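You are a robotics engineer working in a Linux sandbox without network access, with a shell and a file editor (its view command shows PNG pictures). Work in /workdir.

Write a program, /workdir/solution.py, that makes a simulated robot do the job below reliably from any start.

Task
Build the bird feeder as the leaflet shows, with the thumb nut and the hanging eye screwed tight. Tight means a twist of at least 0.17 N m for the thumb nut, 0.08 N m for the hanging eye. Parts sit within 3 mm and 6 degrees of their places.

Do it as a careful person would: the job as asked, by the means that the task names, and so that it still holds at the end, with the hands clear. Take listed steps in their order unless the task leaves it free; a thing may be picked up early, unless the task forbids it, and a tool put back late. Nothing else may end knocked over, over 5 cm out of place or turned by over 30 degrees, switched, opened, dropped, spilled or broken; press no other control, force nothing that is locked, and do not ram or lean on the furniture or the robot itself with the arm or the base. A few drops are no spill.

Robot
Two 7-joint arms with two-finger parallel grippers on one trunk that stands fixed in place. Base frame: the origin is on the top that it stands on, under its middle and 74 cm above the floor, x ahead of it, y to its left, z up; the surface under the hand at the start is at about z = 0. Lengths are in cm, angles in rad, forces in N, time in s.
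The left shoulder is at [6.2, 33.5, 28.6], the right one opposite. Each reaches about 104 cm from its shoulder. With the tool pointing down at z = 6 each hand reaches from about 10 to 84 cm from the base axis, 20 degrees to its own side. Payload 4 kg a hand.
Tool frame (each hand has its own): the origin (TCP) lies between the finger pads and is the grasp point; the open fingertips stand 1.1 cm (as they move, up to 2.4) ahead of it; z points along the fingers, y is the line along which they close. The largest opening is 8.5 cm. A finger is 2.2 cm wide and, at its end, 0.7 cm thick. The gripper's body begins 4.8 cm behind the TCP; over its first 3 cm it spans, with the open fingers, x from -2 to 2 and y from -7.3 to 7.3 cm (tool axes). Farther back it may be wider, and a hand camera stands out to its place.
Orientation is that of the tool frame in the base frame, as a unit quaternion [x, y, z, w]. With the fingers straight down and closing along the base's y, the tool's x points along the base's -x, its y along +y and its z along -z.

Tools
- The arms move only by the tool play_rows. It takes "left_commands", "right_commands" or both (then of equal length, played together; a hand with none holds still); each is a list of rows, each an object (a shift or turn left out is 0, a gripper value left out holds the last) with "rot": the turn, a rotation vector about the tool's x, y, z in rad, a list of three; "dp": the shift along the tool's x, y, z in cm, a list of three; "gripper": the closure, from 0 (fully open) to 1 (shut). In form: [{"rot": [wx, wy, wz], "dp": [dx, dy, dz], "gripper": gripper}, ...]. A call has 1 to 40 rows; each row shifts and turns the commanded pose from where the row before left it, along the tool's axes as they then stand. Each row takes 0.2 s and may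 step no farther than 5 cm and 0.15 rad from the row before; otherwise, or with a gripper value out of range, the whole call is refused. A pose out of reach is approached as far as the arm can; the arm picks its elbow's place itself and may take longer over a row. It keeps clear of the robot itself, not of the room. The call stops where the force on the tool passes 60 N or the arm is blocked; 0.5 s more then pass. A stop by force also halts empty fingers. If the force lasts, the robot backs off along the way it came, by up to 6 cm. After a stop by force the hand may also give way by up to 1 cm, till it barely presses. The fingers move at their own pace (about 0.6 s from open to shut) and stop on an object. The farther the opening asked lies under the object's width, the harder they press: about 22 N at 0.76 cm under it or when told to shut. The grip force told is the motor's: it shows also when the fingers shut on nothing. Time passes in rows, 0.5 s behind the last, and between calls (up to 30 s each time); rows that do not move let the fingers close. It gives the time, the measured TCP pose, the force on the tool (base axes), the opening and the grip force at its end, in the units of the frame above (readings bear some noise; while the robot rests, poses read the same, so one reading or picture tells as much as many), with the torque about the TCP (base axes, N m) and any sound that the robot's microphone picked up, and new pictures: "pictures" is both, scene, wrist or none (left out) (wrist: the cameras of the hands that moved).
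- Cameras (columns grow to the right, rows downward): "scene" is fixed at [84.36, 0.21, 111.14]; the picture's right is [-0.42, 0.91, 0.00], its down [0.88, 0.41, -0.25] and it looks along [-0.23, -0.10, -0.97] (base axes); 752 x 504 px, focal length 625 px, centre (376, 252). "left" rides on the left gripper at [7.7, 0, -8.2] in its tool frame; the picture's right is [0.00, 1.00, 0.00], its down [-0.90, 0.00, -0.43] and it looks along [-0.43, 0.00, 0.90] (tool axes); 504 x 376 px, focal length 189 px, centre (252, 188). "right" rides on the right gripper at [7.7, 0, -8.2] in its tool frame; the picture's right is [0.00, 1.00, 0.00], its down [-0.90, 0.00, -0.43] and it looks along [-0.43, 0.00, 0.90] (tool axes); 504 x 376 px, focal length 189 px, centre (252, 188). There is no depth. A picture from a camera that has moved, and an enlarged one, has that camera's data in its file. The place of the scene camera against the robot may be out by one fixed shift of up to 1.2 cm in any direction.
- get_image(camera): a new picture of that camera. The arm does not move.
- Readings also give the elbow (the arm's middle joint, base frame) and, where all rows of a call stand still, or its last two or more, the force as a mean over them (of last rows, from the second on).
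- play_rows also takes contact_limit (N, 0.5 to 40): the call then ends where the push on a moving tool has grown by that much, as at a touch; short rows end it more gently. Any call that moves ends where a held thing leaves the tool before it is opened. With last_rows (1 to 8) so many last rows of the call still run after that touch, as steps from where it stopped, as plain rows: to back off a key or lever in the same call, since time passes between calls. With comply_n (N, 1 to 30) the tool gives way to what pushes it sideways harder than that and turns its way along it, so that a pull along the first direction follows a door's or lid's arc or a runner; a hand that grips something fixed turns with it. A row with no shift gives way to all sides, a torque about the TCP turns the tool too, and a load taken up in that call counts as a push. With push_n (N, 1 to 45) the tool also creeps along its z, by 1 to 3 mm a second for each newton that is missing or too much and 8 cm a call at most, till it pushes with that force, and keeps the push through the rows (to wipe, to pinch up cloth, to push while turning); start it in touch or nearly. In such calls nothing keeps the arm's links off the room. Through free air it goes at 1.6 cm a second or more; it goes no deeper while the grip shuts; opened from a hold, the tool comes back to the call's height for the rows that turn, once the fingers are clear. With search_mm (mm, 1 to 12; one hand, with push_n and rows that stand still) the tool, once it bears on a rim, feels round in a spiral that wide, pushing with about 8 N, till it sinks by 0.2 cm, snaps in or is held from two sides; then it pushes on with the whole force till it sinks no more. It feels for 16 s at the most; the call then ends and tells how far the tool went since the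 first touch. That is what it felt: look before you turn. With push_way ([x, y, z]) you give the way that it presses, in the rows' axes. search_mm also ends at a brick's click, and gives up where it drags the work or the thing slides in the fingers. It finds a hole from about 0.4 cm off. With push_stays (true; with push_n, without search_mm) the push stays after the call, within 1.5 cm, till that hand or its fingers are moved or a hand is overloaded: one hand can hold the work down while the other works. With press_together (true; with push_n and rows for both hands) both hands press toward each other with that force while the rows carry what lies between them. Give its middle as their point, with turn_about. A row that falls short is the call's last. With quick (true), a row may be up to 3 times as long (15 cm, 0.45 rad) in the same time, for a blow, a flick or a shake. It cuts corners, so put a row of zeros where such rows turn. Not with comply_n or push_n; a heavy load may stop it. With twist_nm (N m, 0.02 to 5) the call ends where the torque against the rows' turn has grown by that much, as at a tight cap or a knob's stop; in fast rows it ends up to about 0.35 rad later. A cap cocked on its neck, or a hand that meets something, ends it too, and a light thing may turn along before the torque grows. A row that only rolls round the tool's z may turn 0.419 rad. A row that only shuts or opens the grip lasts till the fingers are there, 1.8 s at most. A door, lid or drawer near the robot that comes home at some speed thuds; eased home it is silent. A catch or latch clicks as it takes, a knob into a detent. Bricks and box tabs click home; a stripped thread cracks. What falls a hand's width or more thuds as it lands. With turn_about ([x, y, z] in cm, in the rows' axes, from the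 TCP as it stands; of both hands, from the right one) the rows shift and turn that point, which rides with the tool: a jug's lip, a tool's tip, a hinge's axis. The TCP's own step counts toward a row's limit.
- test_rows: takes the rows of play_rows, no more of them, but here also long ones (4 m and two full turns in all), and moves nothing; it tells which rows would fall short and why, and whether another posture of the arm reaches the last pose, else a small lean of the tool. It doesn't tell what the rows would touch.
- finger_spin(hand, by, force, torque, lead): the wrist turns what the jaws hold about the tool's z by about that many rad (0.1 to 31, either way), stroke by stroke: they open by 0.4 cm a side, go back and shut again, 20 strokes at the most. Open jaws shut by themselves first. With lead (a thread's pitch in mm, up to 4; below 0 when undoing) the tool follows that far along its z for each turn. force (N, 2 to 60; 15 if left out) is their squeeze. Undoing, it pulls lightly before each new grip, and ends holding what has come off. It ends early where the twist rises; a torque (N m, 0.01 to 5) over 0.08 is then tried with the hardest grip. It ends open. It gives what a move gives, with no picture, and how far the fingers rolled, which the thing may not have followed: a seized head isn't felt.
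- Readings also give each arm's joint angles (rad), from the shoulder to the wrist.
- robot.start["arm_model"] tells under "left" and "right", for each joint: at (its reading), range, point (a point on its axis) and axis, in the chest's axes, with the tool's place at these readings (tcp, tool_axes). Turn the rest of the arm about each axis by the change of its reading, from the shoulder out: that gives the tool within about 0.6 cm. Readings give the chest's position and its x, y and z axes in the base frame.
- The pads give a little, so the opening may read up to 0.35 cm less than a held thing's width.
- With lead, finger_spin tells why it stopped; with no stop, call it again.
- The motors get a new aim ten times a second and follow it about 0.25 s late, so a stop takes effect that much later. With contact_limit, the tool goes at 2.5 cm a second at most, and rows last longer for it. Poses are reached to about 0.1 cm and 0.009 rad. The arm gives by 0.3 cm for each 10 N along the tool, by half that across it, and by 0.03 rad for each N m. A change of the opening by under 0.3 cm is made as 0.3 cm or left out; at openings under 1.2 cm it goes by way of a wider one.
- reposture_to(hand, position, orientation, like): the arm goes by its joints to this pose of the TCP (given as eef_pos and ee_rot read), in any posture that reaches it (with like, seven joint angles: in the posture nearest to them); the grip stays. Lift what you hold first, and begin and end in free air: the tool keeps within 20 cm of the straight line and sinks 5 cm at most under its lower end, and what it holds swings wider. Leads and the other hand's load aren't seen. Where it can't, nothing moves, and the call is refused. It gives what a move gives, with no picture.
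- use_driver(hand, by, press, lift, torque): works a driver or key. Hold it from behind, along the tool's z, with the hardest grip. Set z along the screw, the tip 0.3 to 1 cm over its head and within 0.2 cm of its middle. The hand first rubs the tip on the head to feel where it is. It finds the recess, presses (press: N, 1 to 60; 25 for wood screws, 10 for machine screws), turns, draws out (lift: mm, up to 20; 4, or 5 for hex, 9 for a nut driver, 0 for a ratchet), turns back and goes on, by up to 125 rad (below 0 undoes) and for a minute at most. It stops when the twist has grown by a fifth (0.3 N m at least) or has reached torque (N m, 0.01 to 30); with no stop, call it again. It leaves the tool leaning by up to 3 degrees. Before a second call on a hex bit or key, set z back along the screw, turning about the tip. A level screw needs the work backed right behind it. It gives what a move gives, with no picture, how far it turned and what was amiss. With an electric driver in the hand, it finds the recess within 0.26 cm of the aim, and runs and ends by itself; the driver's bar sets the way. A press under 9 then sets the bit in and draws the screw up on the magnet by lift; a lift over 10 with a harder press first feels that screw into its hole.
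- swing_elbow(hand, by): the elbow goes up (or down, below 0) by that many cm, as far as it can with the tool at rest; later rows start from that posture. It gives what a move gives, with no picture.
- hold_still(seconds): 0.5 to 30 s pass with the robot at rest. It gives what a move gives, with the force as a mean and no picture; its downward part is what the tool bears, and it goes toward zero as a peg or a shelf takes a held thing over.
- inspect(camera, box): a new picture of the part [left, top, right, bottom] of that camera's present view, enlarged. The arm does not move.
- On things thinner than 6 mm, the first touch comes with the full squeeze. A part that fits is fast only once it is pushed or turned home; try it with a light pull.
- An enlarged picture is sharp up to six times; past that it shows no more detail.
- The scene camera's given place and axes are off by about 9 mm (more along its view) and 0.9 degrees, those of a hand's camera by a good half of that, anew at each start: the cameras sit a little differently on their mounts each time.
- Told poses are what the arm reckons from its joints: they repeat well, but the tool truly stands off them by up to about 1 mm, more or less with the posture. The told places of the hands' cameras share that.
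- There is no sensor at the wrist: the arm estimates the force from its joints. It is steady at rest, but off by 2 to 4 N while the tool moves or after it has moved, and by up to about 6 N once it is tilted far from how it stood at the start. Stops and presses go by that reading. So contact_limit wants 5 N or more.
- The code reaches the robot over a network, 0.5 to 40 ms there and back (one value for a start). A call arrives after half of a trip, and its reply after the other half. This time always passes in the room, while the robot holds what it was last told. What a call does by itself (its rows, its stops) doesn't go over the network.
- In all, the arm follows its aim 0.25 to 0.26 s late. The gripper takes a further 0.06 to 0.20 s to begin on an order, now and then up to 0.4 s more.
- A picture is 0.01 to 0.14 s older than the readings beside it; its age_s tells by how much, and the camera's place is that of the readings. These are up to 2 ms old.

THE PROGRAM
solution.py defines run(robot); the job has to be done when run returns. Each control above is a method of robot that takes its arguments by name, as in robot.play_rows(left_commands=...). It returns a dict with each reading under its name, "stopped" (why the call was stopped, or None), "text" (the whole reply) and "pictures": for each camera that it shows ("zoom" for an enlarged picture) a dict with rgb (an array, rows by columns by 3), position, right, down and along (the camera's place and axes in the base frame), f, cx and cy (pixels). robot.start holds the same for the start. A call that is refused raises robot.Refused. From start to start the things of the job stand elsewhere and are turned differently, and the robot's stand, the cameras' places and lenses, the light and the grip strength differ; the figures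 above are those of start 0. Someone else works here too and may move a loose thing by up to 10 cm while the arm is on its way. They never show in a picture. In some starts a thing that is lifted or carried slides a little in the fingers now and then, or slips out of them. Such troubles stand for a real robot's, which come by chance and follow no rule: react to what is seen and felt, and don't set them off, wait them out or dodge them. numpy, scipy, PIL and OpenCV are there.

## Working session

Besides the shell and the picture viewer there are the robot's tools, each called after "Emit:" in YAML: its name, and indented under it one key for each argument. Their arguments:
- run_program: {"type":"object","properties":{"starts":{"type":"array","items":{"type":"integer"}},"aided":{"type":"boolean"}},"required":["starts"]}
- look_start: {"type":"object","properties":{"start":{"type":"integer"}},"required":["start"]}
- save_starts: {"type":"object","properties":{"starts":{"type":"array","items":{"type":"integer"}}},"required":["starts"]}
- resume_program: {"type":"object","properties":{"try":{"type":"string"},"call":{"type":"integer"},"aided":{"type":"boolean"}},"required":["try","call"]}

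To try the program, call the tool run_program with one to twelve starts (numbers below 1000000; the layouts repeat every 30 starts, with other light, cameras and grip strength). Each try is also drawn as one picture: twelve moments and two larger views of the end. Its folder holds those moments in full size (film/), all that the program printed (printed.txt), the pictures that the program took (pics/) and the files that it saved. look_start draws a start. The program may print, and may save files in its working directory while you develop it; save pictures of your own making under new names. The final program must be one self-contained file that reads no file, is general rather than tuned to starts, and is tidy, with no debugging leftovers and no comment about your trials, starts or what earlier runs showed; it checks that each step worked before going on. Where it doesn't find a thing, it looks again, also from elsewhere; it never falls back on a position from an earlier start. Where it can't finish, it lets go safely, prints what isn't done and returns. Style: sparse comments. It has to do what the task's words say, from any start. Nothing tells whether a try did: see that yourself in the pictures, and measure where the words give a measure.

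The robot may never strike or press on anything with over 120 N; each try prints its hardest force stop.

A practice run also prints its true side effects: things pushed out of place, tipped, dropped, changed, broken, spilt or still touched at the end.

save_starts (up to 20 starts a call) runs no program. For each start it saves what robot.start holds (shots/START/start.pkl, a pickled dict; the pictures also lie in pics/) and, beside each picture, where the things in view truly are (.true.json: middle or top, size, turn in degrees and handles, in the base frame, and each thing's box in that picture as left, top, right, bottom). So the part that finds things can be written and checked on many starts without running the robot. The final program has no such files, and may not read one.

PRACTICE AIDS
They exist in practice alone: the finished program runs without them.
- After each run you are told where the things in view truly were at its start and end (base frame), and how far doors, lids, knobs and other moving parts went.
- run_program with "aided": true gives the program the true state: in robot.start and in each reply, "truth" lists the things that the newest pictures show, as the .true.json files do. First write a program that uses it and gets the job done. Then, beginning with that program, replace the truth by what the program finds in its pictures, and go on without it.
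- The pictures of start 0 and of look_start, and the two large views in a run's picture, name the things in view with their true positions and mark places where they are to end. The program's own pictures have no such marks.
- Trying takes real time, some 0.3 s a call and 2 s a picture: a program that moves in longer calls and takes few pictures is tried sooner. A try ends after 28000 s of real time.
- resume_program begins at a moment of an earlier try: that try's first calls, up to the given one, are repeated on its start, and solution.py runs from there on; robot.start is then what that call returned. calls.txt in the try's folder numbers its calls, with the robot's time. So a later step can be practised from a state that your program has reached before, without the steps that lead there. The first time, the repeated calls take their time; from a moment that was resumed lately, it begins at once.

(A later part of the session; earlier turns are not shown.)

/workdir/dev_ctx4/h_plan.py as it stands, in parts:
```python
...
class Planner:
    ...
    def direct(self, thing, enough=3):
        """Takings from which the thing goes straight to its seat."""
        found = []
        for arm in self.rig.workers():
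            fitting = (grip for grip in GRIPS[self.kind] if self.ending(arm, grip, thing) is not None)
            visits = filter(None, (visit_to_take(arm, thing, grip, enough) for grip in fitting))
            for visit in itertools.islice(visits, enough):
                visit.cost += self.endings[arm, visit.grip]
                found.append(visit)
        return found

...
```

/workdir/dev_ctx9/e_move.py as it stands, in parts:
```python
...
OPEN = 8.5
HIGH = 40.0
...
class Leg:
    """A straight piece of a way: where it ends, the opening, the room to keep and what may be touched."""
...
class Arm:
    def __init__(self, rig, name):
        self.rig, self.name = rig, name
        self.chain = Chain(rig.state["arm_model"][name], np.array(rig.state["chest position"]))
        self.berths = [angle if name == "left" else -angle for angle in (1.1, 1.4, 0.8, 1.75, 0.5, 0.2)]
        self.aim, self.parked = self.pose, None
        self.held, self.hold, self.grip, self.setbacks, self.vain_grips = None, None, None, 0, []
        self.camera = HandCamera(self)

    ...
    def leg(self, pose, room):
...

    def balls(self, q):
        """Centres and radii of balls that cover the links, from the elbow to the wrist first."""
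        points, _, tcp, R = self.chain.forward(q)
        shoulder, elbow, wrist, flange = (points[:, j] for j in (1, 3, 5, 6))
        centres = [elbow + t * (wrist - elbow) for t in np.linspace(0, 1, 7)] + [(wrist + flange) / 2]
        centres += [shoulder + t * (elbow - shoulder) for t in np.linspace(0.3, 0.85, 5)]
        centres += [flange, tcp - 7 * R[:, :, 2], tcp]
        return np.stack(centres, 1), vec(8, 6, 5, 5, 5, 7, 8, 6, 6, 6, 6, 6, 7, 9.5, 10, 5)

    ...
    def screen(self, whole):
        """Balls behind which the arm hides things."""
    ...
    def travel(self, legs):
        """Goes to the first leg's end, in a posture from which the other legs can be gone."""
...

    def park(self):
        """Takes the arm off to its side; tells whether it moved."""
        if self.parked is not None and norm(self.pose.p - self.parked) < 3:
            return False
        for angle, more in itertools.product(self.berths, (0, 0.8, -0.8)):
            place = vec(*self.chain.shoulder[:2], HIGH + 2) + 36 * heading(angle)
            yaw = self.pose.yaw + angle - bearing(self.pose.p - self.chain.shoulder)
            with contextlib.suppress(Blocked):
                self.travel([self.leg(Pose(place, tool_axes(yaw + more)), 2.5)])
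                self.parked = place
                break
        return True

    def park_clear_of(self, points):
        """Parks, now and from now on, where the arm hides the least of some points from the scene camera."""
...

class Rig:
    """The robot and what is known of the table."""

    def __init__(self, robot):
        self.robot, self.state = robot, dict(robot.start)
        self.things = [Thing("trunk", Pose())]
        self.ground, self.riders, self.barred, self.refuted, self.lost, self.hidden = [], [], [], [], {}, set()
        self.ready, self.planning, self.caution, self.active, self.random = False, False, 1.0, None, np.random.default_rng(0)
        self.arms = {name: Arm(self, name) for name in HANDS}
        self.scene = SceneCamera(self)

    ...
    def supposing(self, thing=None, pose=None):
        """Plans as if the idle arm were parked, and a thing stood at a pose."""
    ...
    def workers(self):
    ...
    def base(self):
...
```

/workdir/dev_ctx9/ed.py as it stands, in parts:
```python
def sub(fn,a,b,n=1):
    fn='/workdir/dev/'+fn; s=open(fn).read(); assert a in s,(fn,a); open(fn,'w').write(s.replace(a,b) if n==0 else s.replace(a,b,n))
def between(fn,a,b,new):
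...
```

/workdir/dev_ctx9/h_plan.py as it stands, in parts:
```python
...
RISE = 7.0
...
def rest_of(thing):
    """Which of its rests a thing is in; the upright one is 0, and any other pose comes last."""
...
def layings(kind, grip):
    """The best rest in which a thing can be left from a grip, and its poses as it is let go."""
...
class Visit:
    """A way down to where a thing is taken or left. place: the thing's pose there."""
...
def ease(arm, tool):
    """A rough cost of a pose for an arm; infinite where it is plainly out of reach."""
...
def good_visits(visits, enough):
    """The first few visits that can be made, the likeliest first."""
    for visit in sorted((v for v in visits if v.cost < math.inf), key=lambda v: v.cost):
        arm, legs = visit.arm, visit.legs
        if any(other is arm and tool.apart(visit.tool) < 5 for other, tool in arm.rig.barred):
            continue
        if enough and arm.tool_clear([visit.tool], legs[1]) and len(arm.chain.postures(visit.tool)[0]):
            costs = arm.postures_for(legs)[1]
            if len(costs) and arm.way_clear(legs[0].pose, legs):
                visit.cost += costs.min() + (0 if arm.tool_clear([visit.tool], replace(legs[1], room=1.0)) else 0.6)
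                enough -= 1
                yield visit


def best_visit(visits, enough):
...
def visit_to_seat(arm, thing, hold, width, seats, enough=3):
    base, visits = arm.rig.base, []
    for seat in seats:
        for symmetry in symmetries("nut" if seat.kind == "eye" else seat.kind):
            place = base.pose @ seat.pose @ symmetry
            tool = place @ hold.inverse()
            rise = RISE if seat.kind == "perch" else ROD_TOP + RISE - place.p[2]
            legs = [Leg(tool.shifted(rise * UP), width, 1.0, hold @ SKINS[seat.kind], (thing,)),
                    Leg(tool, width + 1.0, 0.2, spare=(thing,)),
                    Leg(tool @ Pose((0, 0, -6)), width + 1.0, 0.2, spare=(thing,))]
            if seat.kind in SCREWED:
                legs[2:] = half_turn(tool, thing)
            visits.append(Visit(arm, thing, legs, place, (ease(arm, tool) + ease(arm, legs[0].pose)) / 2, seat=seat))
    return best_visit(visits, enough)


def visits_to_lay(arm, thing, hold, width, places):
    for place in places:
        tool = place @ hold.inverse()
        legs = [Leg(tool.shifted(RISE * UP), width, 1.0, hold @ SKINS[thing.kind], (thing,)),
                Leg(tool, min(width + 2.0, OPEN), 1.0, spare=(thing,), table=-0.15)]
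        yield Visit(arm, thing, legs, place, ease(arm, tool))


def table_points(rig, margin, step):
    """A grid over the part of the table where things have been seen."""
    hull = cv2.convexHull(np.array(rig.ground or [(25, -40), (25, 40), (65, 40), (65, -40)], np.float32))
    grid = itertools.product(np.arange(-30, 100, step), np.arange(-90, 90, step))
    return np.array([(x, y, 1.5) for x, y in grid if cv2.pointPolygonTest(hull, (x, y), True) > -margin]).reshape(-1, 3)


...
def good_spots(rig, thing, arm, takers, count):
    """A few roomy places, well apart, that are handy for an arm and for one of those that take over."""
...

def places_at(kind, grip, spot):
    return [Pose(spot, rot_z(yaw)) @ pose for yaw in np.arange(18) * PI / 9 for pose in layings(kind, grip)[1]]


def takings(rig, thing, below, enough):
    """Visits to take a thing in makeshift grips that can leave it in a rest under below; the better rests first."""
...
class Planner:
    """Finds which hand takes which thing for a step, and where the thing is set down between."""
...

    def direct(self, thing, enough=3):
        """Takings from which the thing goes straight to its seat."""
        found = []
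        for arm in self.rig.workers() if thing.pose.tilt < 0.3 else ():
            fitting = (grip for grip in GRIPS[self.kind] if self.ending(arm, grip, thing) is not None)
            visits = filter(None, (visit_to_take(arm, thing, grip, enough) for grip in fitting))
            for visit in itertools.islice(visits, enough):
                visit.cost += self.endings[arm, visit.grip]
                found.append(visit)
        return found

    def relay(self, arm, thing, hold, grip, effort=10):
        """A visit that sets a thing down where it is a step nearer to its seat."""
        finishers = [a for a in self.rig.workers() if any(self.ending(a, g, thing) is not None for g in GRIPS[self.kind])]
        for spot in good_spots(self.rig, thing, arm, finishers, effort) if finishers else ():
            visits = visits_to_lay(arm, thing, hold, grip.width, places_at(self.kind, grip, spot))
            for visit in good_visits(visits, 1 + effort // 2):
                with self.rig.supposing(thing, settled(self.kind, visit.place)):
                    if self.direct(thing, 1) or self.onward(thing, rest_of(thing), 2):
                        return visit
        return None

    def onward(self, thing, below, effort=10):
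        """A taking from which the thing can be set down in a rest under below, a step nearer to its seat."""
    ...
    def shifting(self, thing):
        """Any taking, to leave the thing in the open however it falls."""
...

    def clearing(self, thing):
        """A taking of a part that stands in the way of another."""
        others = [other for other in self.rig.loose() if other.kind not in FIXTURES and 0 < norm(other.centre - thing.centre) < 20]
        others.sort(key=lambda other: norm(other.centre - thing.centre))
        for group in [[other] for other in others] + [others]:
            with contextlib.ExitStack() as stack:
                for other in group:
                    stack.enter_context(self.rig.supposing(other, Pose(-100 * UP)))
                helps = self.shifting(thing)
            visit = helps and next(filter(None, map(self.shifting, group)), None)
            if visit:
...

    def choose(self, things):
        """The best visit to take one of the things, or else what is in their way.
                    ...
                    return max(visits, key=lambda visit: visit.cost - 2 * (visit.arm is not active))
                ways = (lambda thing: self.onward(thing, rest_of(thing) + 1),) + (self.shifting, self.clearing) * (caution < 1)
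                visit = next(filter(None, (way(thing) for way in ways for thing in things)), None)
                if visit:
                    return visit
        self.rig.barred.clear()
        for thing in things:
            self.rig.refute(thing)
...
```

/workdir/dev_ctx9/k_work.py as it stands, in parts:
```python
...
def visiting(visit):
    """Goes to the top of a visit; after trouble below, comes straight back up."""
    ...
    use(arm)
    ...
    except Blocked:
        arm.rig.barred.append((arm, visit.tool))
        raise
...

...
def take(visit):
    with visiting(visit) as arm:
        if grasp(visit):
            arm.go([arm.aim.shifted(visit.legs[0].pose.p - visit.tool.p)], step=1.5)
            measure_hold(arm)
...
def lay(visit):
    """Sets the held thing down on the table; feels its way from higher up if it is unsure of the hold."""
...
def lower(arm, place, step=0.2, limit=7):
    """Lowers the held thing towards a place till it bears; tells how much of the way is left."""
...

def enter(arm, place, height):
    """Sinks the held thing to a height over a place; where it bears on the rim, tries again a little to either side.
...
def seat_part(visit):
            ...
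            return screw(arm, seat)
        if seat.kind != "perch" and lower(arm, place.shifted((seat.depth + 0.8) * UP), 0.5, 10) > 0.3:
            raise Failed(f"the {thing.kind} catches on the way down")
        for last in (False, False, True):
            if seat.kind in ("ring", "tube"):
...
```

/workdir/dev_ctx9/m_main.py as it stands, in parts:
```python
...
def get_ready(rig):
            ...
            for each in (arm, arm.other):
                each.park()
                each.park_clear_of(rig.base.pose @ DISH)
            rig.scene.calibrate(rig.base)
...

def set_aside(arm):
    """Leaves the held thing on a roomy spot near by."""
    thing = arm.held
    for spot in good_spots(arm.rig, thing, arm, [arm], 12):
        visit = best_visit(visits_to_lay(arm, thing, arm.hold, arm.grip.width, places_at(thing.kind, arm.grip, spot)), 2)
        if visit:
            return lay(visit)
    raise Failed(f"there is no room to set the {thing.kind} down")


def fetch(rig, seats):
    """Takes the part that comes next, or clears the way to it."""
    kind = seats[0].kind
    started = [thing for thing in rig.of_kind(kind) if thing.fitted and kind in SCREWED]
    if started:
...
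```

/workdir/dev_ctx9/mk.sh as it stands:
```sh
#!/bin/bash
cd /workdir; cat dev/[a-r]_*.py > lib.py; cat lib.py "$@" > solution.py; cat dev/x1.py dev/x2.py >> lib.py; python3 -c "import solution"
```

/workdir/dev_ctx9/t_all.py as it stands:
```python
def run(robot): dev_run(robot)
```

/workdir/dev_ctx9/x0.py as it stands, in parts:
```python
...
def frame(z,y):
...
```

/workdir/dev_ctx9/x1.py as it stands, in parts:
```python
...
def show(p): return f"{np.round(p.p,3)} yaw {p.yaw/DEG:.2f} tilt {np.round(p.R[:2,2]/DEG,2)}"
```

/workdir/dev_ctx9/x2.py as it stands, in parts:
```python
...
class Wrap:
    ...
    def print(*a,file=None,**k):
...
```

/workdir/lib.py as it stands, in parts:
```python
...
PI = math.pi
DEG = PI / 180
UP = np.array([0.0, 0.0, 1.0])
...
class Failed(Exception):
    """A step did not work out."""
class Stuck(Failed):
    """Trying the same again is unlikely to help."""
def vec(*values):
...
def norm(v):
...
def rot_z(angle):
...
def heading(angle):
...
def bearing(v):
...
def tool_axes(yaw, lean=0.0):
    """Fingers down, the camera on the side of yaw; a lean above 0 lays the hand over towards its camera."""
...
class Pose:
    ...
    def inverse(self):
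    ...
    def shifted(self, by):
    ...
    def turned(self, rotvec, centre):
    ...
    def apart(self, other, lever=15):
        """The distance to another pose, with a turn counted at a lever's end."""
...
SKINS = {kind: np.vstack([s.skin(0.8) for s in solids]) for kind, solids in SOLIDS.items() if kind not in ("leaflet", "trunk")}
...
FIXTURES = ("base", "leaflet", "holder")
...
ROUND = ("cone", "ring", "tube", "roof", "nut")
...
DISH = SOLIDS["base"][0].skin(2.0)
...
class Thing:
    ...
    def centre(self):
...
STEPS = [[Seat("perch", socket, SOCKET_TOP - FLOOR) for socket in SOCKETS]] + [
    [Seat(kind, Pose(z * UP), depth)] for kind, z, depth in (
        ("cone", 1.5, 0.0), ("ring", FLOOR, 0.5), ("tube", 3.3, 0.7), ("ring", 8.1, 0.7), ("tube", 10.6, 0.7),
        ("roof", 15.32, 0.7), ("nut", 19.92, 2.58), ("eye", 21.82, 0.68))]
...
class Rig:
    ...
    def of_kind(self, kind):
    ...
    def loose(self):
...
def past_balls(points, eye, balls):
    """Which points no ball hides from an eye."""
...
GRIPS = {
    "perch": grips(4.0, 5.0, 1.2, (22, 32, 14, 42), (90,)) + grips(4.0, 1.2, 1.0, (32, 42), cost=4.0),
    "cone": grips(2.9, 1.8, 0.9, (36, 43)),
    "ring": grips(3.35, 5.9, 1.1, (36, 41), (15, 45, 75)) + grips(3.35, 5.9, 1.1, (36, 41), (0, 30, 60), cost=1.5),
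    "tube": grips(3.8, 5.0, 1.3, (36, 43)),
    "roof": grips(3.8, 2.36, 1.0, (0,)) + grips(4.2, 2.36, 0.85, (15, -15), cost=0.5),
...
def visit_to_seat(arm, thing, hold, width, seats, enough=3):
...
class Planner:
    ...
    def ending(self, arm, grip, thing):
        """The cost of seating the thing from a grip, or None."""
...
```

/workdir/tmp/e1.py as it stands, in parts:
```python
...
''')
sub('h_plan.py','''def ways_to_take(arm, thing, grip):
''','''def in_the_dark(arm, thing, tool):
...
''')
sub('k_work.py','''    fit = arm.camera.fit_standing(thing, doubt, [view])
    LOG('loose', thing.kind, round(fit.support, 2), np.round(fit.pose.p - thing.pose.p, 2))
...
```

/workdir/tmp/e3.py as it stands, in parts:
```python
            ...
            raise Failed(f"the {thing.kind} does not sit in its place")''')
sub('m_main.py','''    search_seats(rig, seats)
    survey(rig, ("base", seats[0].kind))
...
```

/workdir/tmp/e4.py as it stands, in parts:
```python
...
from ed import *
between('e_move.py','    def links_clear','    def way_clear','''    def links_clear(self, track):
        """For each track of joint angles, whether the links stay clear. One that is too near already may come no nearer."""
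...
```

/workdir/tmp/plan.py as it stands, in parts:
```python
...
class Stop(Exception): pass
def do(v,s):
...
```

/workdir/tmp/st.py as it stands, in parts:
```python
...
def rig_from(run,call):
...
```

View /workdir/tmp/a.jpg

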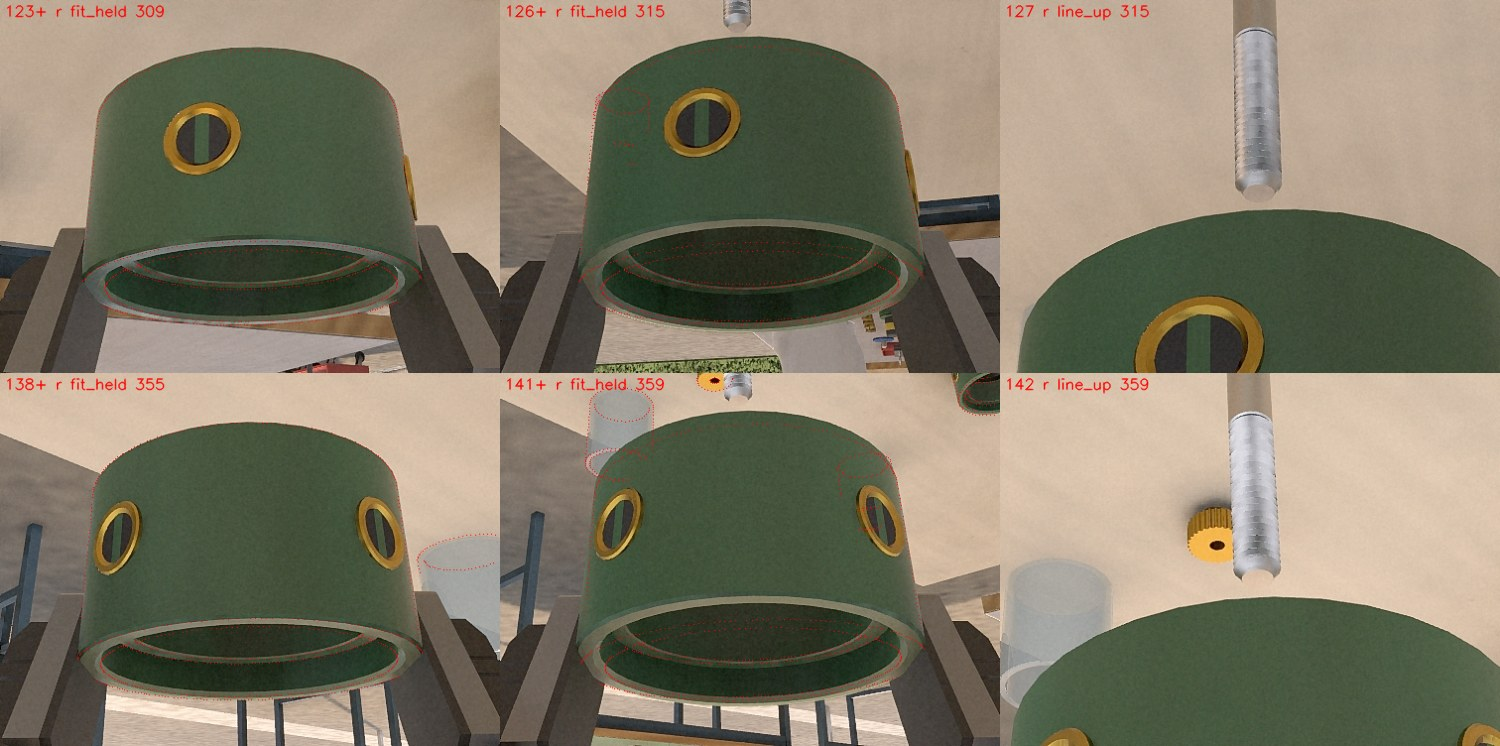

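```bash
cd /workdir && cat dev/ed.py && python3 - <<'E'
import sys; sys.path.insert(0,'/workdir/dev')
from ed import *
sub('h_plan.py','''def places_at(kind, grip, spot):
    return [Pose(spot, rot_z(yaw)) @ pose for yaw in np.arange(18) * PI / 9 for pose in layings(kind, grip)[1]]


''','')
between('h_plan.py','def visits_to_lay(','def table_points(','''def visits_to_lay(arm, thing, hold, grip, spot):
    """The grip may have been taken on any of the thing's like sides."""
    side = (grip.tool @ hold).yaw
    side = Pose(R=rot_z(side if thing.kind in ROUND else PI * round(side / PI)))
    for yaw, pose in itertools.product(np.arange(18) * PI / 9, layings(thing.kind, grip)[1]):
        place = Pose(spot, rot_z(yaw)) @ pose @ side
        tool = place @ hold.inverse()
        legs = [Leg(tool.shifted(RISE * UP), grip.width, 1.0, hold @ SKINS[thing.kind], (thing,)),
                Leg(tool, min(grip.width + 2.0, OPEN), 1.0, spare=(thing,), table=-0.15)]
        yield Visit(arm, thing, legs, place, ease(arm, tool))


''')
sub('h_plan.py','''            visits = visits_to_lay(arm, thing, hold, grip.width, places_at(self.kind, grip, spot))
            for visit in good_visits(visits, 1 + effort // 2):''','''            for visit in good_visits(visits_to_lay(arm, thing, hold, grip, spot), 1 + effort // 2):''')
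sub('h_plan.py','''        if any(other is arm and tool.apart(visit.tool) < 5 for other, tool in arm.rig.barred):
            continue''','''        if not visit.seat and arm.times_barred(visit.tool):
            continue''')
sub('h_plan.py','''            visits.append(Visit(arm, thing, legs, place, (ease(arm, tool) + ease(arm, legs[0].pose)) / 2, seat=seat))''',
'''            cost = (ease(arm, tool) + ease(arm, legs[0].pose)) / 2 + 5 * arm.times_barred(tool)
            visits.append(Visit(arm, thing, legs, place, cost, seat=seat))''')
sub('h_plan.py','''        self.rig.barred.clear()
''','''        for arm in self.rig.workers():
            arm.barred.clear()
''')
sub('k_work.py','arm.rig.barred.append((arm, visit.tool))','arm.barred.append(visit.tool)')
sub('e_move.py','self.ground, self.riders, self.barred, self.refuted, self.lost, self.hidden = [], [], [], [], {}, set()',
 'self.ground, self.riders, self.refuted, self.sidings, self.lost, self.hidden = [], [], [], [], {}, set()')
sub('e_move.py','''        self.aim, self.parked = self.pose, None
''','''        self.aim, self.parked, self.barred = self.pose, None, []
''')
sub('e_move.py','''    def balls(self, q):''','''    def times_barred(self, tool):
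        """How often no way was found to about that pose."""
        return sum(tool.apart(other) < 5 for other in self.barred)

    def balls(self, q):''')
between('e_move.py','    def park(self):','class Rig:','''    def berth(self, angle):
        """Holds the hand high, at a bearing from the shoulder; tells whether that worked."""
        place = vec(*self.chain.shoulder[:2], HIGH + 2) + 36 * heading(angle)
        for more in (0, 0.8, -0.8):
            yaw = self.pose.yaw + angle - bearing(self.pose.p - self.chain.shoulder)
            with contextlib.suppress(Blocked):
                self.travel([self.leg(Pose(place, tool_axes(yaw + more)), 2.5)])
                return True
        return False

    def park(self):
        """Takes the arm off to its side; tells whether it moved."""
        if self.parked is not None and norm(self.pose.p - self.parked) < 3:
            return False
        if any(map(self.berth, self.berths)):
            self.parked = self.pose.p
        return True

    def uncover(self, points):
        """Goes where the arm hides the least of some points from the scene camera."""
        self.park()
        eye, shown = self.rig.scene.wide.frame.p, {}
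        points = points[past_balls(points, eye, self.screen(False))]
        for angle in self.berths if len(points) else ():
            if not shown or self.berth(angle):
                shown[angle] = past_balls(points, eye, self.screen(True)).mean()
                if shown[angle] > 0.8:
                    return
        if shown:
            self.berth(max(shown, key=shown.get))


''')
sub('m_main.py','''                each.park()
                each.park_clear_of(rig.base.pose @ DISH)''','''                each.uncover(rig.base.pose @ DISH)''')
between('m_main.py','def set_aside(','def fetch(','''def set_aside(arm):
    """Leaves the held thing on a roomy spot near by, a new one each time; if need be, however it falls."""
    rig, thing = arm.rig, arm.held
    spots = sorted(good_spots(rig, thing, arm, [arm], 12), key=lambda spot: sum(norm(spot - old) < 5 for old in rig.sidings))
    for grip, spot in itertools.product((arm.grip, replace(arm.grip, tool=arm.hold.inverse(), final=False)), spots):
        visit = best_visit(visits_to_lay(arm, thing, arm.hold, grip, spot), 2)
        if visit:
            arm.grip = grip
            rig.sidings.append(spot)
            return lay(visit)
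    raise Stuck(f"there is no room to set the {thing.kind} down")


''')
sub('k_work.py','''    with visiting(visit) as arm:
        arm.setbacks += 1
''','''    visit.arm.setbacks += 1
    with visiting(visit) as arm:
''')
sub('k_work.py','''        if seat.kind != "perch" and lower(arm, place.shifted((seat.depth + 0.8) * UP), 0.5, 10) > 0.3:
            raise Failed(f"the {thing.kind} catches on the way down")
''','''        if seat.kind != "perch":
            slide_down(arm, place.shifted((seat.depth + 0.8) * UP))
''')
sub('k_work.py','''def enter(arm, place, height):''','''def slide_down(arm, place):
    """Lowers the held thing along the rod. The force reading is rough, so it takes two stops at one height to make a catch."""
    left = math.inf
    while left > 0.3:
        before, left = left, lower(arm, place, 0.5, 10)
        if left > max(0.3, before - 1):
            raise Failed(f"the {arm.held.kind} catches on the way down")


def enter(arm, place, height):''')
E
grep -n "barred\|places_at\|park_clear" dev/[a-r]_*.py tmp/plan.py tmp/st.py; bash dev/mk.sh dev/x1.py dev/x2.py dev/t_all.py; cat > tmp/d360.py <<'E'
import sys; sys.path.insert(0,'/workdir/tmp')
from st import *
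rig,F,seats=rig_from('040_360',520)
arm=rig.arms['right']; th=arm.held
t=time.time()
with rig.supposing(): v=Planner(rig,seats).relay(arm,th,arm.hold,arm.grip)
print(v and (show(v.place),show(v.tool)),time.time()-t)
g=replace(arm.grip,tool=arm.hold.inverse(),final=False); r,p=layings('nut',g); print(r,[show(x) for x in p])
E
OMP_NUM_THREADS=1 python3 tmp/d360.py; cat tmp/plan.py; cat dev/x3.py dev/t_drop.py
```

```text
def sub(fn,a,b,n=1):
    fn='/workdir/dev/'+fn; s=open(fn).read(); assert a in s,(fn,a); open(fn,'w').write(s.replace(a,b) if n==0 else s.replace(a,b,n))
def between(fn,a,b,new):
    fn='/workdir/dev/'+fn; s=open(fn).read(); i=s.index(a); j=s.index(b,i) if b else len(s); open(fn,'w').write(s[:i]+new+s[j:])
dev/e_move.py:29:        self.aim, self.parked, self.barred = self.pose, None, []
dev/e_move.py:59:    def times_barred(self, tool):
dev/e_move.py:61:        return sum(tool.apart(other) < 5 for other in self.barred)
dev/h_plan.py:145:        if not visit.seat and arm.times_barred(visit.tool):
dev/h_plan.py:205:            cost = (ease(arm, tool) + ease(arm, legs[0].pose)) / 2 + 5 * arm.times_barred(tool)
dev/h_plan.py:341:            arm.barred.clear()
dev/k_work.py:136:        arm.barred.append(visit.tool)
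tmp/plan.py:10:    except Blocked as e: rig.barred.append((a,v.tool)); out.append(s+f'[{e} {v.thing.kind} {v.legs[0].pose.p.round()}]'); return None
tmp/plan.py:31:            s+='a'; w=next(filter(None,(best_visit(visits_to_lay(a,t,a.hold,a.grip.width,places_at(t.kind,a.grip,p)),2) for p in good_spots(rig,t,a,[a],12))),None)
('[27.65   8.625  1.578] yaw 60.00 tilt [-49.62  28.65]', '[28.798  8.025  2.61 ] yaw -30.23 tilt [-31.96  18.63]') 0.40102195739746094
2 ['[0.  0.  1.5] yaw 0.00 tilt [ 0. -0.]', '[0.  0.  1.5] yaw -90.00 tilt [ 0. -0.]', '[0.  0.  1.5] yaw -180.00 tilt [ 0. -0.]', '[0.  0.  1.5] yaw 90.00 tilt [ 0. -0.]']
import sys; sys.path[:0]=['/workdir','/workdir/dev']
from fake import *
import lib
class Stop(Exception): pass
def do(v,s):
    a=v.arm
    if rig.active is not a: a.other.park()
    rig.active=a; r=F.rep
    try: a.travel(v.legs); a.set_gap(v.legs[0].gap); a.go([l.pose for l in v.legs[1:]])
    except Blocked as e: rig.barred.append((a,v.tool)); out.append(s+f'[{e} {v.thing.kind} {v.legs[0].pose.p.round()}]'); return None
    return s+'*'*(F.rep>r)
def job():
  for seats in STEPS:
    k=seats[0].kind; seats=list(seats); s=k[:2]+':'; it=0
    while seats:
        it+=1
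        if it>16: raise Stop(s+'LOOP')
        a=next((a for a in rig.arms.values() if a.held),None); P=Planner(rig,seats)
        if not a:
            try: v=P.choose([t for t in rig.of_kind(k) if not t.fitted])
            except Failed as e:
                th=([t for t in rig.of_kind(k) if not t.fitted]+[Thing(k,Pose())])[0]; out.append(s+'FAIL'+str(th.centre.round())); th.fitted=True; th.pose=rig.base.pose@seats.pop().pose; continue
            a=v.arm; r=do(v,s+a.name[0]+'!'*v.aside+'?'*(rig.caution<1))
            if not r: continue
            s=r; a.held,a.hold,a.grip=v.thing,v.grip.tool.inverse(),v.grip; a.set_gap(v.grip.width); a.go([v.legs[0].pose],strict=False); aside=v.aside
            continue
        t=a.held; w=None
        for ample in () if aside else (rig.supposing,contextlib.nullcontext):
            with ample(): w=w or (a.grip.final and visit_to_seat(a,t,a.hold,a.grip.width,seats)) or P.relay(a,t,a.hold,a.grip)
        if not w:
            s+='a'; w=next(filter(None,(best_visit(visits_to_lay(a,t,a.hold,a.grip.width,places_at(t.kind,a.grip,p)),2) for p in good_spots(rig,t,a,[a],12))),None)
            if not w: raise Stop(s+'NOROOM')
        r=do(w,s+('>' if w.seat else '^' if w.place.tilt<.1 else '/' if w.place.tilt<.7 else '_'))
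        if not r: continue
        s=r; a.held=None; a.set_gap(w.legs[-1].gap); t.pose=settled(t.kind,w.place)
        if not w.seat and rest_of(t)==len(RESTS[t.kind]): t.pose=resting(t.kind,RESTS[t.kind][1],w.place.yaw).shifted(t.centre*vec(1,1,0))
        if not w.seat: t.pose=standing(t,t.pose)
        if w.seat:
            k in SCREWED and a.go([a.pose@Pose((0,0,-6))]); t.fitted=True; seats.remove(w.seat); out.append(s); s=k[:2]+':'; it=0
        else: a.go([w.legs[0].pose],strict=False)
for n in map(int,sys.argv[1:]):
    F=Fake(n); rig=Rig(F); rig.things+=truth_of(n); t0=time.time(); out=[]; lib.LOGFILE[0]=open("/dev/null","w"); [setattr(a.camera,"calibrated",True) for a in rig.arms.values()]; rig.ground=[t.centre[:2] for t in rig.things[1:] if t.kind!='leaflet']
    R=np.random.default_rng(n+int(os.environ.get('DROP',0)))
    for t in rig.loose() if os.environ.get('DROP') else ():
        if t.kind not in FIXTURES+('roof',) and R.random()<.7:
            old=t.pose
            for _ in range(9):
                t.pose=resting(t.kind,R.choice(RESTS[t.kind][1:]),R.uniform(0,7)).shifted((old@BOUNDS[t.kind][0]+R.normal(0,3,3))*vec(1,1,0))
                if rig.plausible(t): break
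            else: t.pose=old
    try: job()
    except (Stop,Failed) as e: out.append(str(e))
    print(n,' '.join(out),'sim',round(F.t),'cpu',round(time.time()-t0),flush=True)
def force_drops(robot,plan):
    """plan(kind, k, random) -> phase or None for the k-th first taking of a kind"""
    global take, line_up
    R=np.random.default_rng(int(robot.start['pictures']['scene']['rgb'].sum())%100000)
    st=dict(phase=None,seen={},again=False); real_take,real_line,real_play=take,line_up,Arm.play
    def spill(arm):
        builtins_print('FORCED',st['phase'],arm.held.kind,(arm.pose@arm.hold).p.round(),f'#{VIEWS[0]}'); LOG('FORCED',st['phase'])
        st['phase']=None; st['again']=True
        try: arm.set_gap(min(arm.gap+2,OPEN))
        finally:
            if arm.held:
                t=arm.held; arm.held=None; arm.set_gap(0); arm.held=t; arm.drop()
    def take(visit):
        real_take(visit); arm=visit.arm
        if arm.held and visit.grip.final and not st['again']:
            k=arm.held.kind; st['seen'][k]=st['seen'].get(k,0)+1; st['phase']=plan(k,st['seen'][k],R)
            if st['phase']=='lift': spill(arm)
    def line_up(visit):
        if st['phase'] in('top','mid'): spill(visit.arm)
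        r=real_line(visit)
        if st['phase']=='mouth': spill(visit.arm)
        st['again']=False
        return r
    def play(s,rows,**o):
        if st['phase']=='mid' and s.held and len(rows)>6:
            n=int(len(rows)*R.uniform(.3,.8)); real_play(s,rows[:n],**o); spill(s)
        return real_play(s,rows,**o)
    Arm.play=play
import builtins; builtins_print=builtins.print
def run(robot):
    force_drops(robot,lambda k,n,R:R.choice(['top','mouth'] if k in('tube','roof') else ['mid','top','top','mouth']) if R.random()<(.3 if k=='perch' else .5) else None)
    dev_run(robot)
```

```bash
cd /workdir && python3 - <<'E'
s=open('tmp/plan.py').read()
s=s.replace("rig.barred.append((a,v.tool))","a.barred.append(v.tool)")
s=s.replace("a.held,a.hold,a.grip=v.thing,v.grip.tool.inverse(),v.grip;","a.held,a.hold,a.grip=v.thing,(v.tool.inverse()@v.thing.pose).turned(R.normal(0,1,3)*vec(.005,.03,.01),vec(0,0,1.2)).shifted(R.normal(0,.07,3)),v.grip; a.setbacks=0;")
a=s.index("        for ample in ()"); b=s.index("        r=do(w,")
s=s[:a]+'''        for plan,ample in itertools.product(() if aside or t.kind!=k else (lambda:a.grip.final and a.setbacks<2 and visit_to_seat(a,t,a.hold,a.grip.width,seats),lambda:Planner(rig,seats).relay(a,t,a.hold,a.grip)),(rig.supposing,contextlib.nullcontext)):
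            with ample(): w=w or plan()
        if w and w.seat: a.setbacks+=1
        elif w: a.vain_grips.append(a.grip)
        if not w:
            s+='a'; lib.lay=lambda v:v
            try: w=set_aside(a)
            except Stuck: raise Stop(s+'NOROOM')
'''+s[b:]
open('tmp/plan.py','w').write(s)
E
cat tmp/all.sh; DROP=100 timeout 570 bash tmp/all.sh tmp/plan.py 330
```

```text
#!/bin/bash
cd /workdir; export OMP_NUM_THREADS=1
timeout 3000 python3 $1 $(seq 0 2 29) > tmp/p0.txt 2>&1 &
timeout 3000 python3 $1 $(seq 1 2 29) > tmp/p1.txt 2>&1; wait; cat tmp/p0.txt tmp/p1.txt | sort -s -n -k1,1 | cut -c1-${2:-220}
0 pe:r> pe:r> pe:r> pe:r_*r^*l> co:la_l/l> ri:l*/l> tu:l> ri:l/l> tu:l^l> ro:r> nu:r> ey:r*^*r*> sim 504 cpu 21
1 pe:r>* pe:r>* pe:r_r^*r>* pe:r_r^l> co:la_l/l> ri:l> tu:l> ri:l/l> tu:l*_l> ro:r> nu:r/r>* ey:l^*r*> sim 575 cpu 25
2 pe:r> pe:r> pe:r^r>* pe:r^r>* co:r*> ri:r/r> tu:r> ri:r*_*r>* tu:r/*r>* ro:r^*r> nu:r_*r/r>* ey:r_*r*^r>* sim 737 cpu 27
3 pe:r^*r*> pe:r^*r> pe:r^*r> pe:r*^*r> co:r/r> ri:r> tu:r*_r_r> ri:r_r> tu:r_r> ro:r> nu:r*/*r>* ey:r_*r*^*r> sim 801 cpu 27
4 pe:l> pe:l> pe:l_l^l> pe:l^l>* co:l> ri:l*> tu:l> ri:l/l> tu:l^l> ro:l> nu:l_l/l>* ey:l_l*^l> sim 447 cpu 21
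5 pe:l_l^l> pe:r^*r> pe:r^*r>* pe:r_r^*r>* co:r*> ri:r_r> tu:r> ri:r_r> tu:r_*r> ro:r> nu:r_r/r>* ey:r_*r^*r*> sim 776 cpu 28
6 pe:l> pe:r_r^*r> pe:r_r^*r*> pe:r_r^*r>* co:r> ri:r/r> tu:r> ri:r_r> tu:r/r> ro:r> nu:r>* ey:r^*r*> sim 696 cpu 25
7 pe:r^r> pe:l^l> pe:r^*r> pe:r^*r>* co:r/r> ri:r/r> tu:r_r> ri:r_r>* tu:r_*r> ro:r> nu:r*_r/r>* ey:l^r> sim 606 cpu 24
8 pe:r> pe:r_r^*r> pe:r*^r> pe:r*^r>* co:r/r> ri:r*>* tu:r> ri:r_r> tu:r*_r> ro:r> nu:r/r>* ey:r*^*r>* sim 667 cpu 21
9 pe:r^r> pe:l^l> pe:l^r>* pe:r^r> co:r*/r*> ri:r/*r> tu:l^l> ri:l*^*l> tu:r*_*r*> ro:r> nu:FAIL[0. 0. 1.] ey:r^r>* sim 725 cpu 35
10 pe:r> pe:r^*r*> pe:r^r*> pe:r^r> co:r*/r> ri:r*/r> tu:r*> ri:r_r> tu:r*/r> ro:r> nu:r> ey:r_l^r> sim 529 cpu 22
11 pe:l> pe:l_l^l> pe:l_l^*l> pe:l^*l> co:la_l/l*> ri:l*> tu:l^l> ri:l_l>* tu:l/l> ro:r> nu:r_*r/r>* ey:r*^*r*> sim 796 cpu 32
12 pe:l_l^*l> pe:r^r> pe:r^*r> pe:r_r^*r> co:r*a_*r/*r> ri:r_r> tu:r> ri:r*_r> tu:r^r> ro:r> nu:r> ey:r_r*^r>* sim 690 cpu 30
13 pe:r> pe:r^*r*> pe:r_r^l> pe:l^l> co:l> ri:l> tu:l> ri:l_l> tu:l_l> ro:r> nu:r_*r/r>* ey:l*^l>* sim 594 cpu 22
14 pe:l>* pe:r*_r^r*> pe:r^r> pe:r^r> co:r> ri:r/r> tu:r> ri:r*_r> tu:r_*r> ro:r> nu:r/*r>* ey:r*_*l^*l*> sim 758 cpu 25
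15 pe:l> pe:r_r^r> pe:r_l^l>* pe:l^*l> co:l*a_l/l> ri:r^r> tu:r/r> ri:r_r> tu:r*a_r/*r> ro:r> nu:r_r/r> ey:r^*r*> sim 591 cpu 30
16 pe:l^l> pe:l^l> pe:l_l^l> pe:l^r*>* co:r*> ri:r/r>* tu:l/*l> ri:l*_*l> tu:r*/*r> ro:l> nu:l*_l*/*r> ey:r*^*r*> sim 891 cpu 33
17 pe:r>* pe:l^*l*> pe:r_r^r*> pe:r^r>* co:l/l> ri:l> tu:l*> ri:l_l> tu:l> ro:r> nu:r/r>* ey:r^*r>* sim 583 cpu 21
18 pe:r> pe:r> pe:l> pe:r^l> co:la_l/l> ri:l_l^l>* tu:l/l> ri:l/l> tu:l/l> ro:l> nu:l>* ey:r^l> sim 470 cpu 22
19 pe:r*> pe:r> pe:r> pe:r^*r>* co:r_r/r> ri:r*/r>* tu:r> ri:r/r> tu:r> ro:r> nu:r_*r/r>* ey:r_*r*^*r*> sim 684 cpu 26
20 pe:r> pe:r_l^*l*> pe:r_r^*l> pe:l^l> co:l/*l> ri:l*_*l> tu:l> ri:l*_l> tu:l^*l> ro:r> nu:r/*r>* ey:r_*r*^r*>* sim 881 cpu 28
21 pe:r> pe:r^r> pe:r^r> pe:r_r^l>* co:la_*ra_r/r> ri:r> tu:r_r> ri:r/r> tu:r_r> ro:l> nu:r> ey:r_r^r>* sim 439 cpu 22
22 pe:r>* pe:r_r^r*> pe:l^l>* pe:l*_*r*^r> co:r> ri:r> tu:r> ri:r/r> tu:r_r> ro:r> nu:l/*r> ey:r*a_r^*r>* sim 638 cpu 20
23 pe:r> pe:r^*r> pe:r^r>* pe:r*_r^*l> co:l*> ri:l_l> tu:l> ri:r/*r> tu:r/r> ro:r>* nu:r_*r/r>* ey:r^*r*> sim 694 cpu 25
24 pe:r> pe:r>* pe:r> pe:r> co:ra_r/r> ri:r*> tu:r_r> ri:r_r> tu:r^r> ro:r> nu:r*a_*r/r> ey:r*^*r>* sim 454 cpu 36
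25 pe:r> pe:l> pe:l^l> pe:l^r*> co:r*> ri:r*_r>* tu:r/r> ri:r/*r> tu:r*_r> ro:l> nu:l_l/l>* ey:l_l^*l>* sim 662 cpu 21
26 pe:l>* pe:r^l> pe:l*_l^l> pe:l_l^l>* co:l*a_l/l> ri:l> tu:l/l> ri:l/l> tu:l/l> ro:l> nu:l/l> ey:l^l> sim 449 cpu 18
27 pe:l> pe:r_r^*r> pe:r^r> pe:r_r^l> co:la_l/l> ri:l> tu:l> ri:l_*l> tu:l/l> ro:r> nu:r> ey:r_r^r> sim 409 cpu 23
28 pe:r> pe:r^*r> pe:r_*r^*r>* pe:r^l> co:l> ri:r/r> tu:r/r> ri:r/*r>* tu:r/r> ro:r> nu:r_r/r> ey:r_*r^*r*> sim 693 cpu 25
29 pe:l> pe:l> pe:l^l> pe:l!?*a_l!?a^l!?a^l!?a^l!?a^l!?a^l!?a^*l!?a^*LOOP sim 325 cpu 17
```

```bash
cd /workdir && cat > tmp/d29.py <<'E'
import sys,os; os.environ['DROP']='100'; sys.argv=['',sys.argv[1]]
exec(open('/workdir/tmp/plan.py').read())
for t in rig.things: print(t.kind,t.centre.round(1),round(t.pose.tilt/DEG),t.fitted)
seats=[s for s in STEPS[0] if not any(t.fitted and norm(t.pose.p-rig.base.pose@s.pose.p)<1 for t in rig.of_kind('perch'))]
th=[t for t in rig.of_kind('perch') if not t.fitted][0]
for c in (1,.4):
  rig.caution=c
  with rig.supposing():
    P=Planner(rig,seats); print(c,[(a.name,[P.ending(a,g,th) for g in GRIPS['perch']]) for a in rig.workers()])
    for o in rig.loose():
        if o.kind not in FIXTURES and o is not th:
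            with rig.supposing(o,Pose(-100*UP)):
                P=Planner(rig,seats); print(' ',o.kind,[P.ending(a,g,th) is not None for a in rig.workers() for g in GRIPS['perch']].count(True))
E
OMP_NUM_THREADS=1 python3 tmp/d29.py 29
```

```text
29 pe:l> pe:l> pe:l^l> pe:l!?*a_l!?a^l!?a^l!?a^l!?a^l!?a^l!?a^*l!?a^*LOOP sim 325 cpu 17
trunk [0.  0.  5.5] 0 False
base [23.1 24.3  0.8] 0 False
perch [20.3 18.8  4.8] 0 True
perch [25.9 29.8  4.8] 0 True
perch [28.6 21.5  4.8] 0 True
perch [ 9. 24.  4.] 0 False
cone [20.6 38.3  1.4] 180 False
ring [ 9.5 15.9  3. ] 90 False
tube [-3.3 24.8  2.5] 90 False
ring [-11.7   6.7   3. ] 90 False
tube [9.3 9.9 2.5] 90 False
roof [58.8 50.7  2.6] 0 False
nut [11.1 45.3  0.8] 180 False
eye [36.2 67.3  1.2] 108 False
holder [34.6 43.1  0.6] 0 False
leaflet [58.5 17.  13.2] 0 False
1 [('left', [None, None, None, None, None, None]), ('right', [None, None, None, None, None, None])]
  cone 0
  ring 1
  tube 0
  ring 0
  tube 0
  roof 0
  nut 0
  eye 0
0.4 [('left', [None, None, None, None, None, None]), ('right', [None, None, None, None, None, None])]
  cone 0
  ring 1
  tube 0
  ring 0
  tube 0
  roof 0
  nut 0
  eye 0
```

```bash
cd /workdir && python3 - <<'E'
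import sys; sys.path.insert(0,'/workdir/dev')
from ed import *
sub('h_plan.py','''    def direct(self, thing, enough=3):''','''    def finishers(self, thing):
        return [arm for arm in self.rig.workers() if any(self.ending(arm, grip, thing) is not None for grip in GRIPS[self.kind])]

    def direct(self, thing, enough=3):''')
sub('h_plan.py','''        finishers = [a for a in self.rig.workers() if any(self.ending(a, g, thing) is not None for g in GRIPS[self.kind])]
''','''        finishers = self.finishers(thing)
''')
between('h_plan.py','    def clearing(self, thing):','    def choose(','''    def clearing(self, point, possible):
        """A taking of a part near a point without which something is possible."""
        others = [other for other in self.rig.loose() if other.kind not in FIXTURES and 0 < norm(other.centre - point) < 24]
        others.sort(key=lambda other: norm(other.centre - point))
        for group in [[other] for other in others] + [others]:
            with contextlib.ExitStack() as stack:
                for other in group:
                    stack.enter_context(self.rig.supposing(other, Pose(-100 * UP)))
                helps = possible()
            visit = helps and next(filter(None, map(self.shifting, group)), None)
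            if visit:
                return visit
        return None

    def clearing_seat(self, thing):
        point = self.rig.base.pose @ self.seats[0].pose.p
        return None if self.finishers(thing) else self.clearing(point, lambda: Planner(self.rig, self.seats).finishers(thing))

    def clearing_round(self, thing):
        return self.clearing(thing.centre, lambda: self.shifting(thing))

''')
sub('h_plan.py','''                ways = (lambda thing: self.onward(thing, rest_of(thing) + 1),) + (self.shifting, self.clearing) * (caution < 1)
''','''                ways = [lambda thing: self.onward(thing, rest_of(thing) + 1)]
                ways += [self.clearing_seat, self.shifting, self.clearing_round] * (caution < 1)
''')
E
bash dev/mk.sh dev/x1.py dev/x2.py dev/t_all.py; DROP=100 OMP_NUM_THREADS=1 python3 tmp/plan.py 29; timeout 500 bash tmp/all.sh tmp/plan.py 330
```

```text
29 pe:l> pe:l> pe:l^l> pe:l!?a_l!?a_l^r*>* co:r*a_*r*/*r*>* ri:l_l> tu:r*/*r*>* ri:l*_*l> tu:l/l> ro:l> nu:l_l/l>* ey:l^l> sim 1043 cpu 151
0 pe:r> pe:r> pe:r> pe:r>* co:r> ri:r> tu:r*> ri:r> tu:r> ro:r>* nu:r> ey:r_*r^*r*> sim 382 cpu 18
1 pe:r*> pe:r> pe:r> pe:r> co:r> ri:r*>* tu:r*> ri:r*>* tu:r*> ro:r> nu:r> ey:l*^r> sim 428 cpu 18
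2 pe:r> pe:r> pe:r> pe:r>* co:r*> ri:r*>* tu:r> ri:r> tu:r> ro:r^r> nu:r> ey:r_*r^r*> sim 335 cpu 19
3 pe:r> pe:r> pe:r> pe:r> co:r> ri:r> tu:r>* ri:r*>* tu:r> ro:r> nu:r>* ey:r_l^l> sim 293 cpu 17
4 pe:l> pe:l> pe:l> pe:l> co:l> ri:l*> tu:l> ri:l> tu:l> ro:l> nu:l> ey:l_l^l> sim 222 cpu 16
5 pe:r> pe:r*> pe:r> pe:r> co:r> ri:r*> tu:r> ri:r*>* tu:r> ro:r> nu:l>* ey:r_r^*r*> sim 514 cpu 21
6 pe:l> pe:l>* pe:r> pe:r> co:r> ri:r> tu:r*> ri:r> tu:r> ro:r> nu:r> ey:r^*r*> sim 332 cpu 17
7 pe:r*> pe:r> pe:r> pe:r^l> co:l*> ri:l>* tu:l> ri:l> tu:l> ro:r> nu:r>* ey:l^r> sim 357 cpu 18
8 pe:r> pe:r> pe:r> pe:r>* co:r*> ri:r^r> tu:r> ri:r> tu:r> ro:r> nu:r> ey:r_r^r>* sim 282 cpu 20
9 pe:r> pe:r> pe:l> pe:r> co:r*> ri:r>* tu:r*> ri:r> tu:r> ro:r> nu:r*^*r> ey:r^*r>* sim 436 cpu 23
10 pe:r> pe:r> pe:r> pe:r> co:r> ri:r*^r>* tu:r*> ri:r*> tu:r> ro:r> nu:r> ey:r_l^r> sim 324 cpu 20
11 pe:r> pe:r> pe:r> pe:r>* co:r> ri:r*> tu:r*> ri:r*>* tu:r> ro:r> nu:r>* ey:r*^*r*> sim 521 cpu 21
12 pe:r> pe:r*> pe:r> pe:l> co:l>* ri:l>* tu:l> ri:l> tu:l> ro:r> nu:r>* ey:r_r*^r>* sim 375 cpu 18
13 pe:r>* pe:r> pe:r> pe:r> co:r> ri:r> tu:r> ri:r*> tu:r> ro:r>* nu:r> ey:r_r*^*r> sim 355 cpu 20
14 pe:r>* pe:r> pe:r> pe:r>* co:r> ri:r*> tu:r> ri:r> tu:r> ro:r> nu:l>* ey:l*^*l*>* sim 447 cpu 19
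15 pe:r> pe:r> pe:r*>* pe:l>* co:l> ri:l> tu:l> ri:r>* tu:r> ro:r> nu:r> ey:r*^*r*> sim 447 cpu 21
16 pe:r> pe:r*> pe:l>* pe:l> co:l> ri:l> tu:l> ri:r*> tu:r> ro:l> nu:l*^*l>* ey:l_r*^*r>* sim 582 cpu 26
17 pe:r>* pe:r*> pe:r>* pe:l*> co:l> ri:l> tu:l*> ri:l> tu:l> ro:r>* nu:r>* ey:r^*r>* sim 566 cpu 23
18 pe:r> pe:r>* pe:l> pe:l> co:l> ri:l> tu:l> ri:l> tu:l> ro:l> nu:l> ey:l^l> sim 228 cpu 14
19 pe:r*> pe:r> pe:r> pe:r> co:r*>* ri:r>* tu:r> ri:r> tu:r> ro:r> nu:r> ey:r^*r*> sim 419 cpu 19
20 pe:r> pe:r> pe:r> pe:l> co:l> ri:l> tu:l> ri:l> tu:l> ro:r> nu:r> ey:r_r^*r*> sim 329 cpu 19
21 pe:r> pe:r> pe:r> pe:l[no free way to the place perch [ 18. -30.  12.]] pe:r> co:r> ri:r> tu:r> ri:r> tu:r> ro:l> nu:r> ey:r_r^r>* sim 248 cpu 40
22 pe:l> pe:l> pe:l> pe:r>* co:r> ri:r>* tu:r> ri:r*>* tu:r> ro:r> nu:r> ey:r*^r*>* sim 478 cpu 18
23 pe:r> pe:r> pe:r> pe:r^*l> co:l*> ri:l^l> tu:l> ri:l*>* tu:l> ro:r> nu:r> ey:l*^r> sim 381 cpu 22
24 pe:r> pe:r> pe:r> pe:r> co:r> ri:r*> tu:r> ri:r> tu:r> ro:r> nu:r> ey:r*^*r> sim 257 cpu 15
25 pe:l> pe:l> pe:l> pe:r> co:r*> ri:r> tu:r> ri:r> tu:r*> ro:l> nu:l^*l>* ey:l_l^l>* sim 421 cpu 21
26 pe:l> pe:l> pe:l>* pe:l*>* co:l*> ri:l> tu:l*> ri:l*> tu:l> ro:l> nu:l> ey:l^l> sim 359 cpu 15
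27 pe:r> pe:r> pe:r> pe:l> co:l> ri:l> tu:l> ri:l> tu:l> ro:r> nu:r> ey:r*^*r> sim 265 cpu 16
28 pe:r> pe:r> pe:r> pe:l> co:l> ri:l> tu:l> ri:l> tu:l> ro:r>* nu:r> ey:r_r^*r*> sim 305 cpu 20
29 pe:l> pe:l> pe:l> pe:l^r*>* co:r*>* ri:r> tu:r*>* ri:l*>* tu:l> ro:l> nu:l*^l>* ey:l*^*l> sim 809 cpu 53
```

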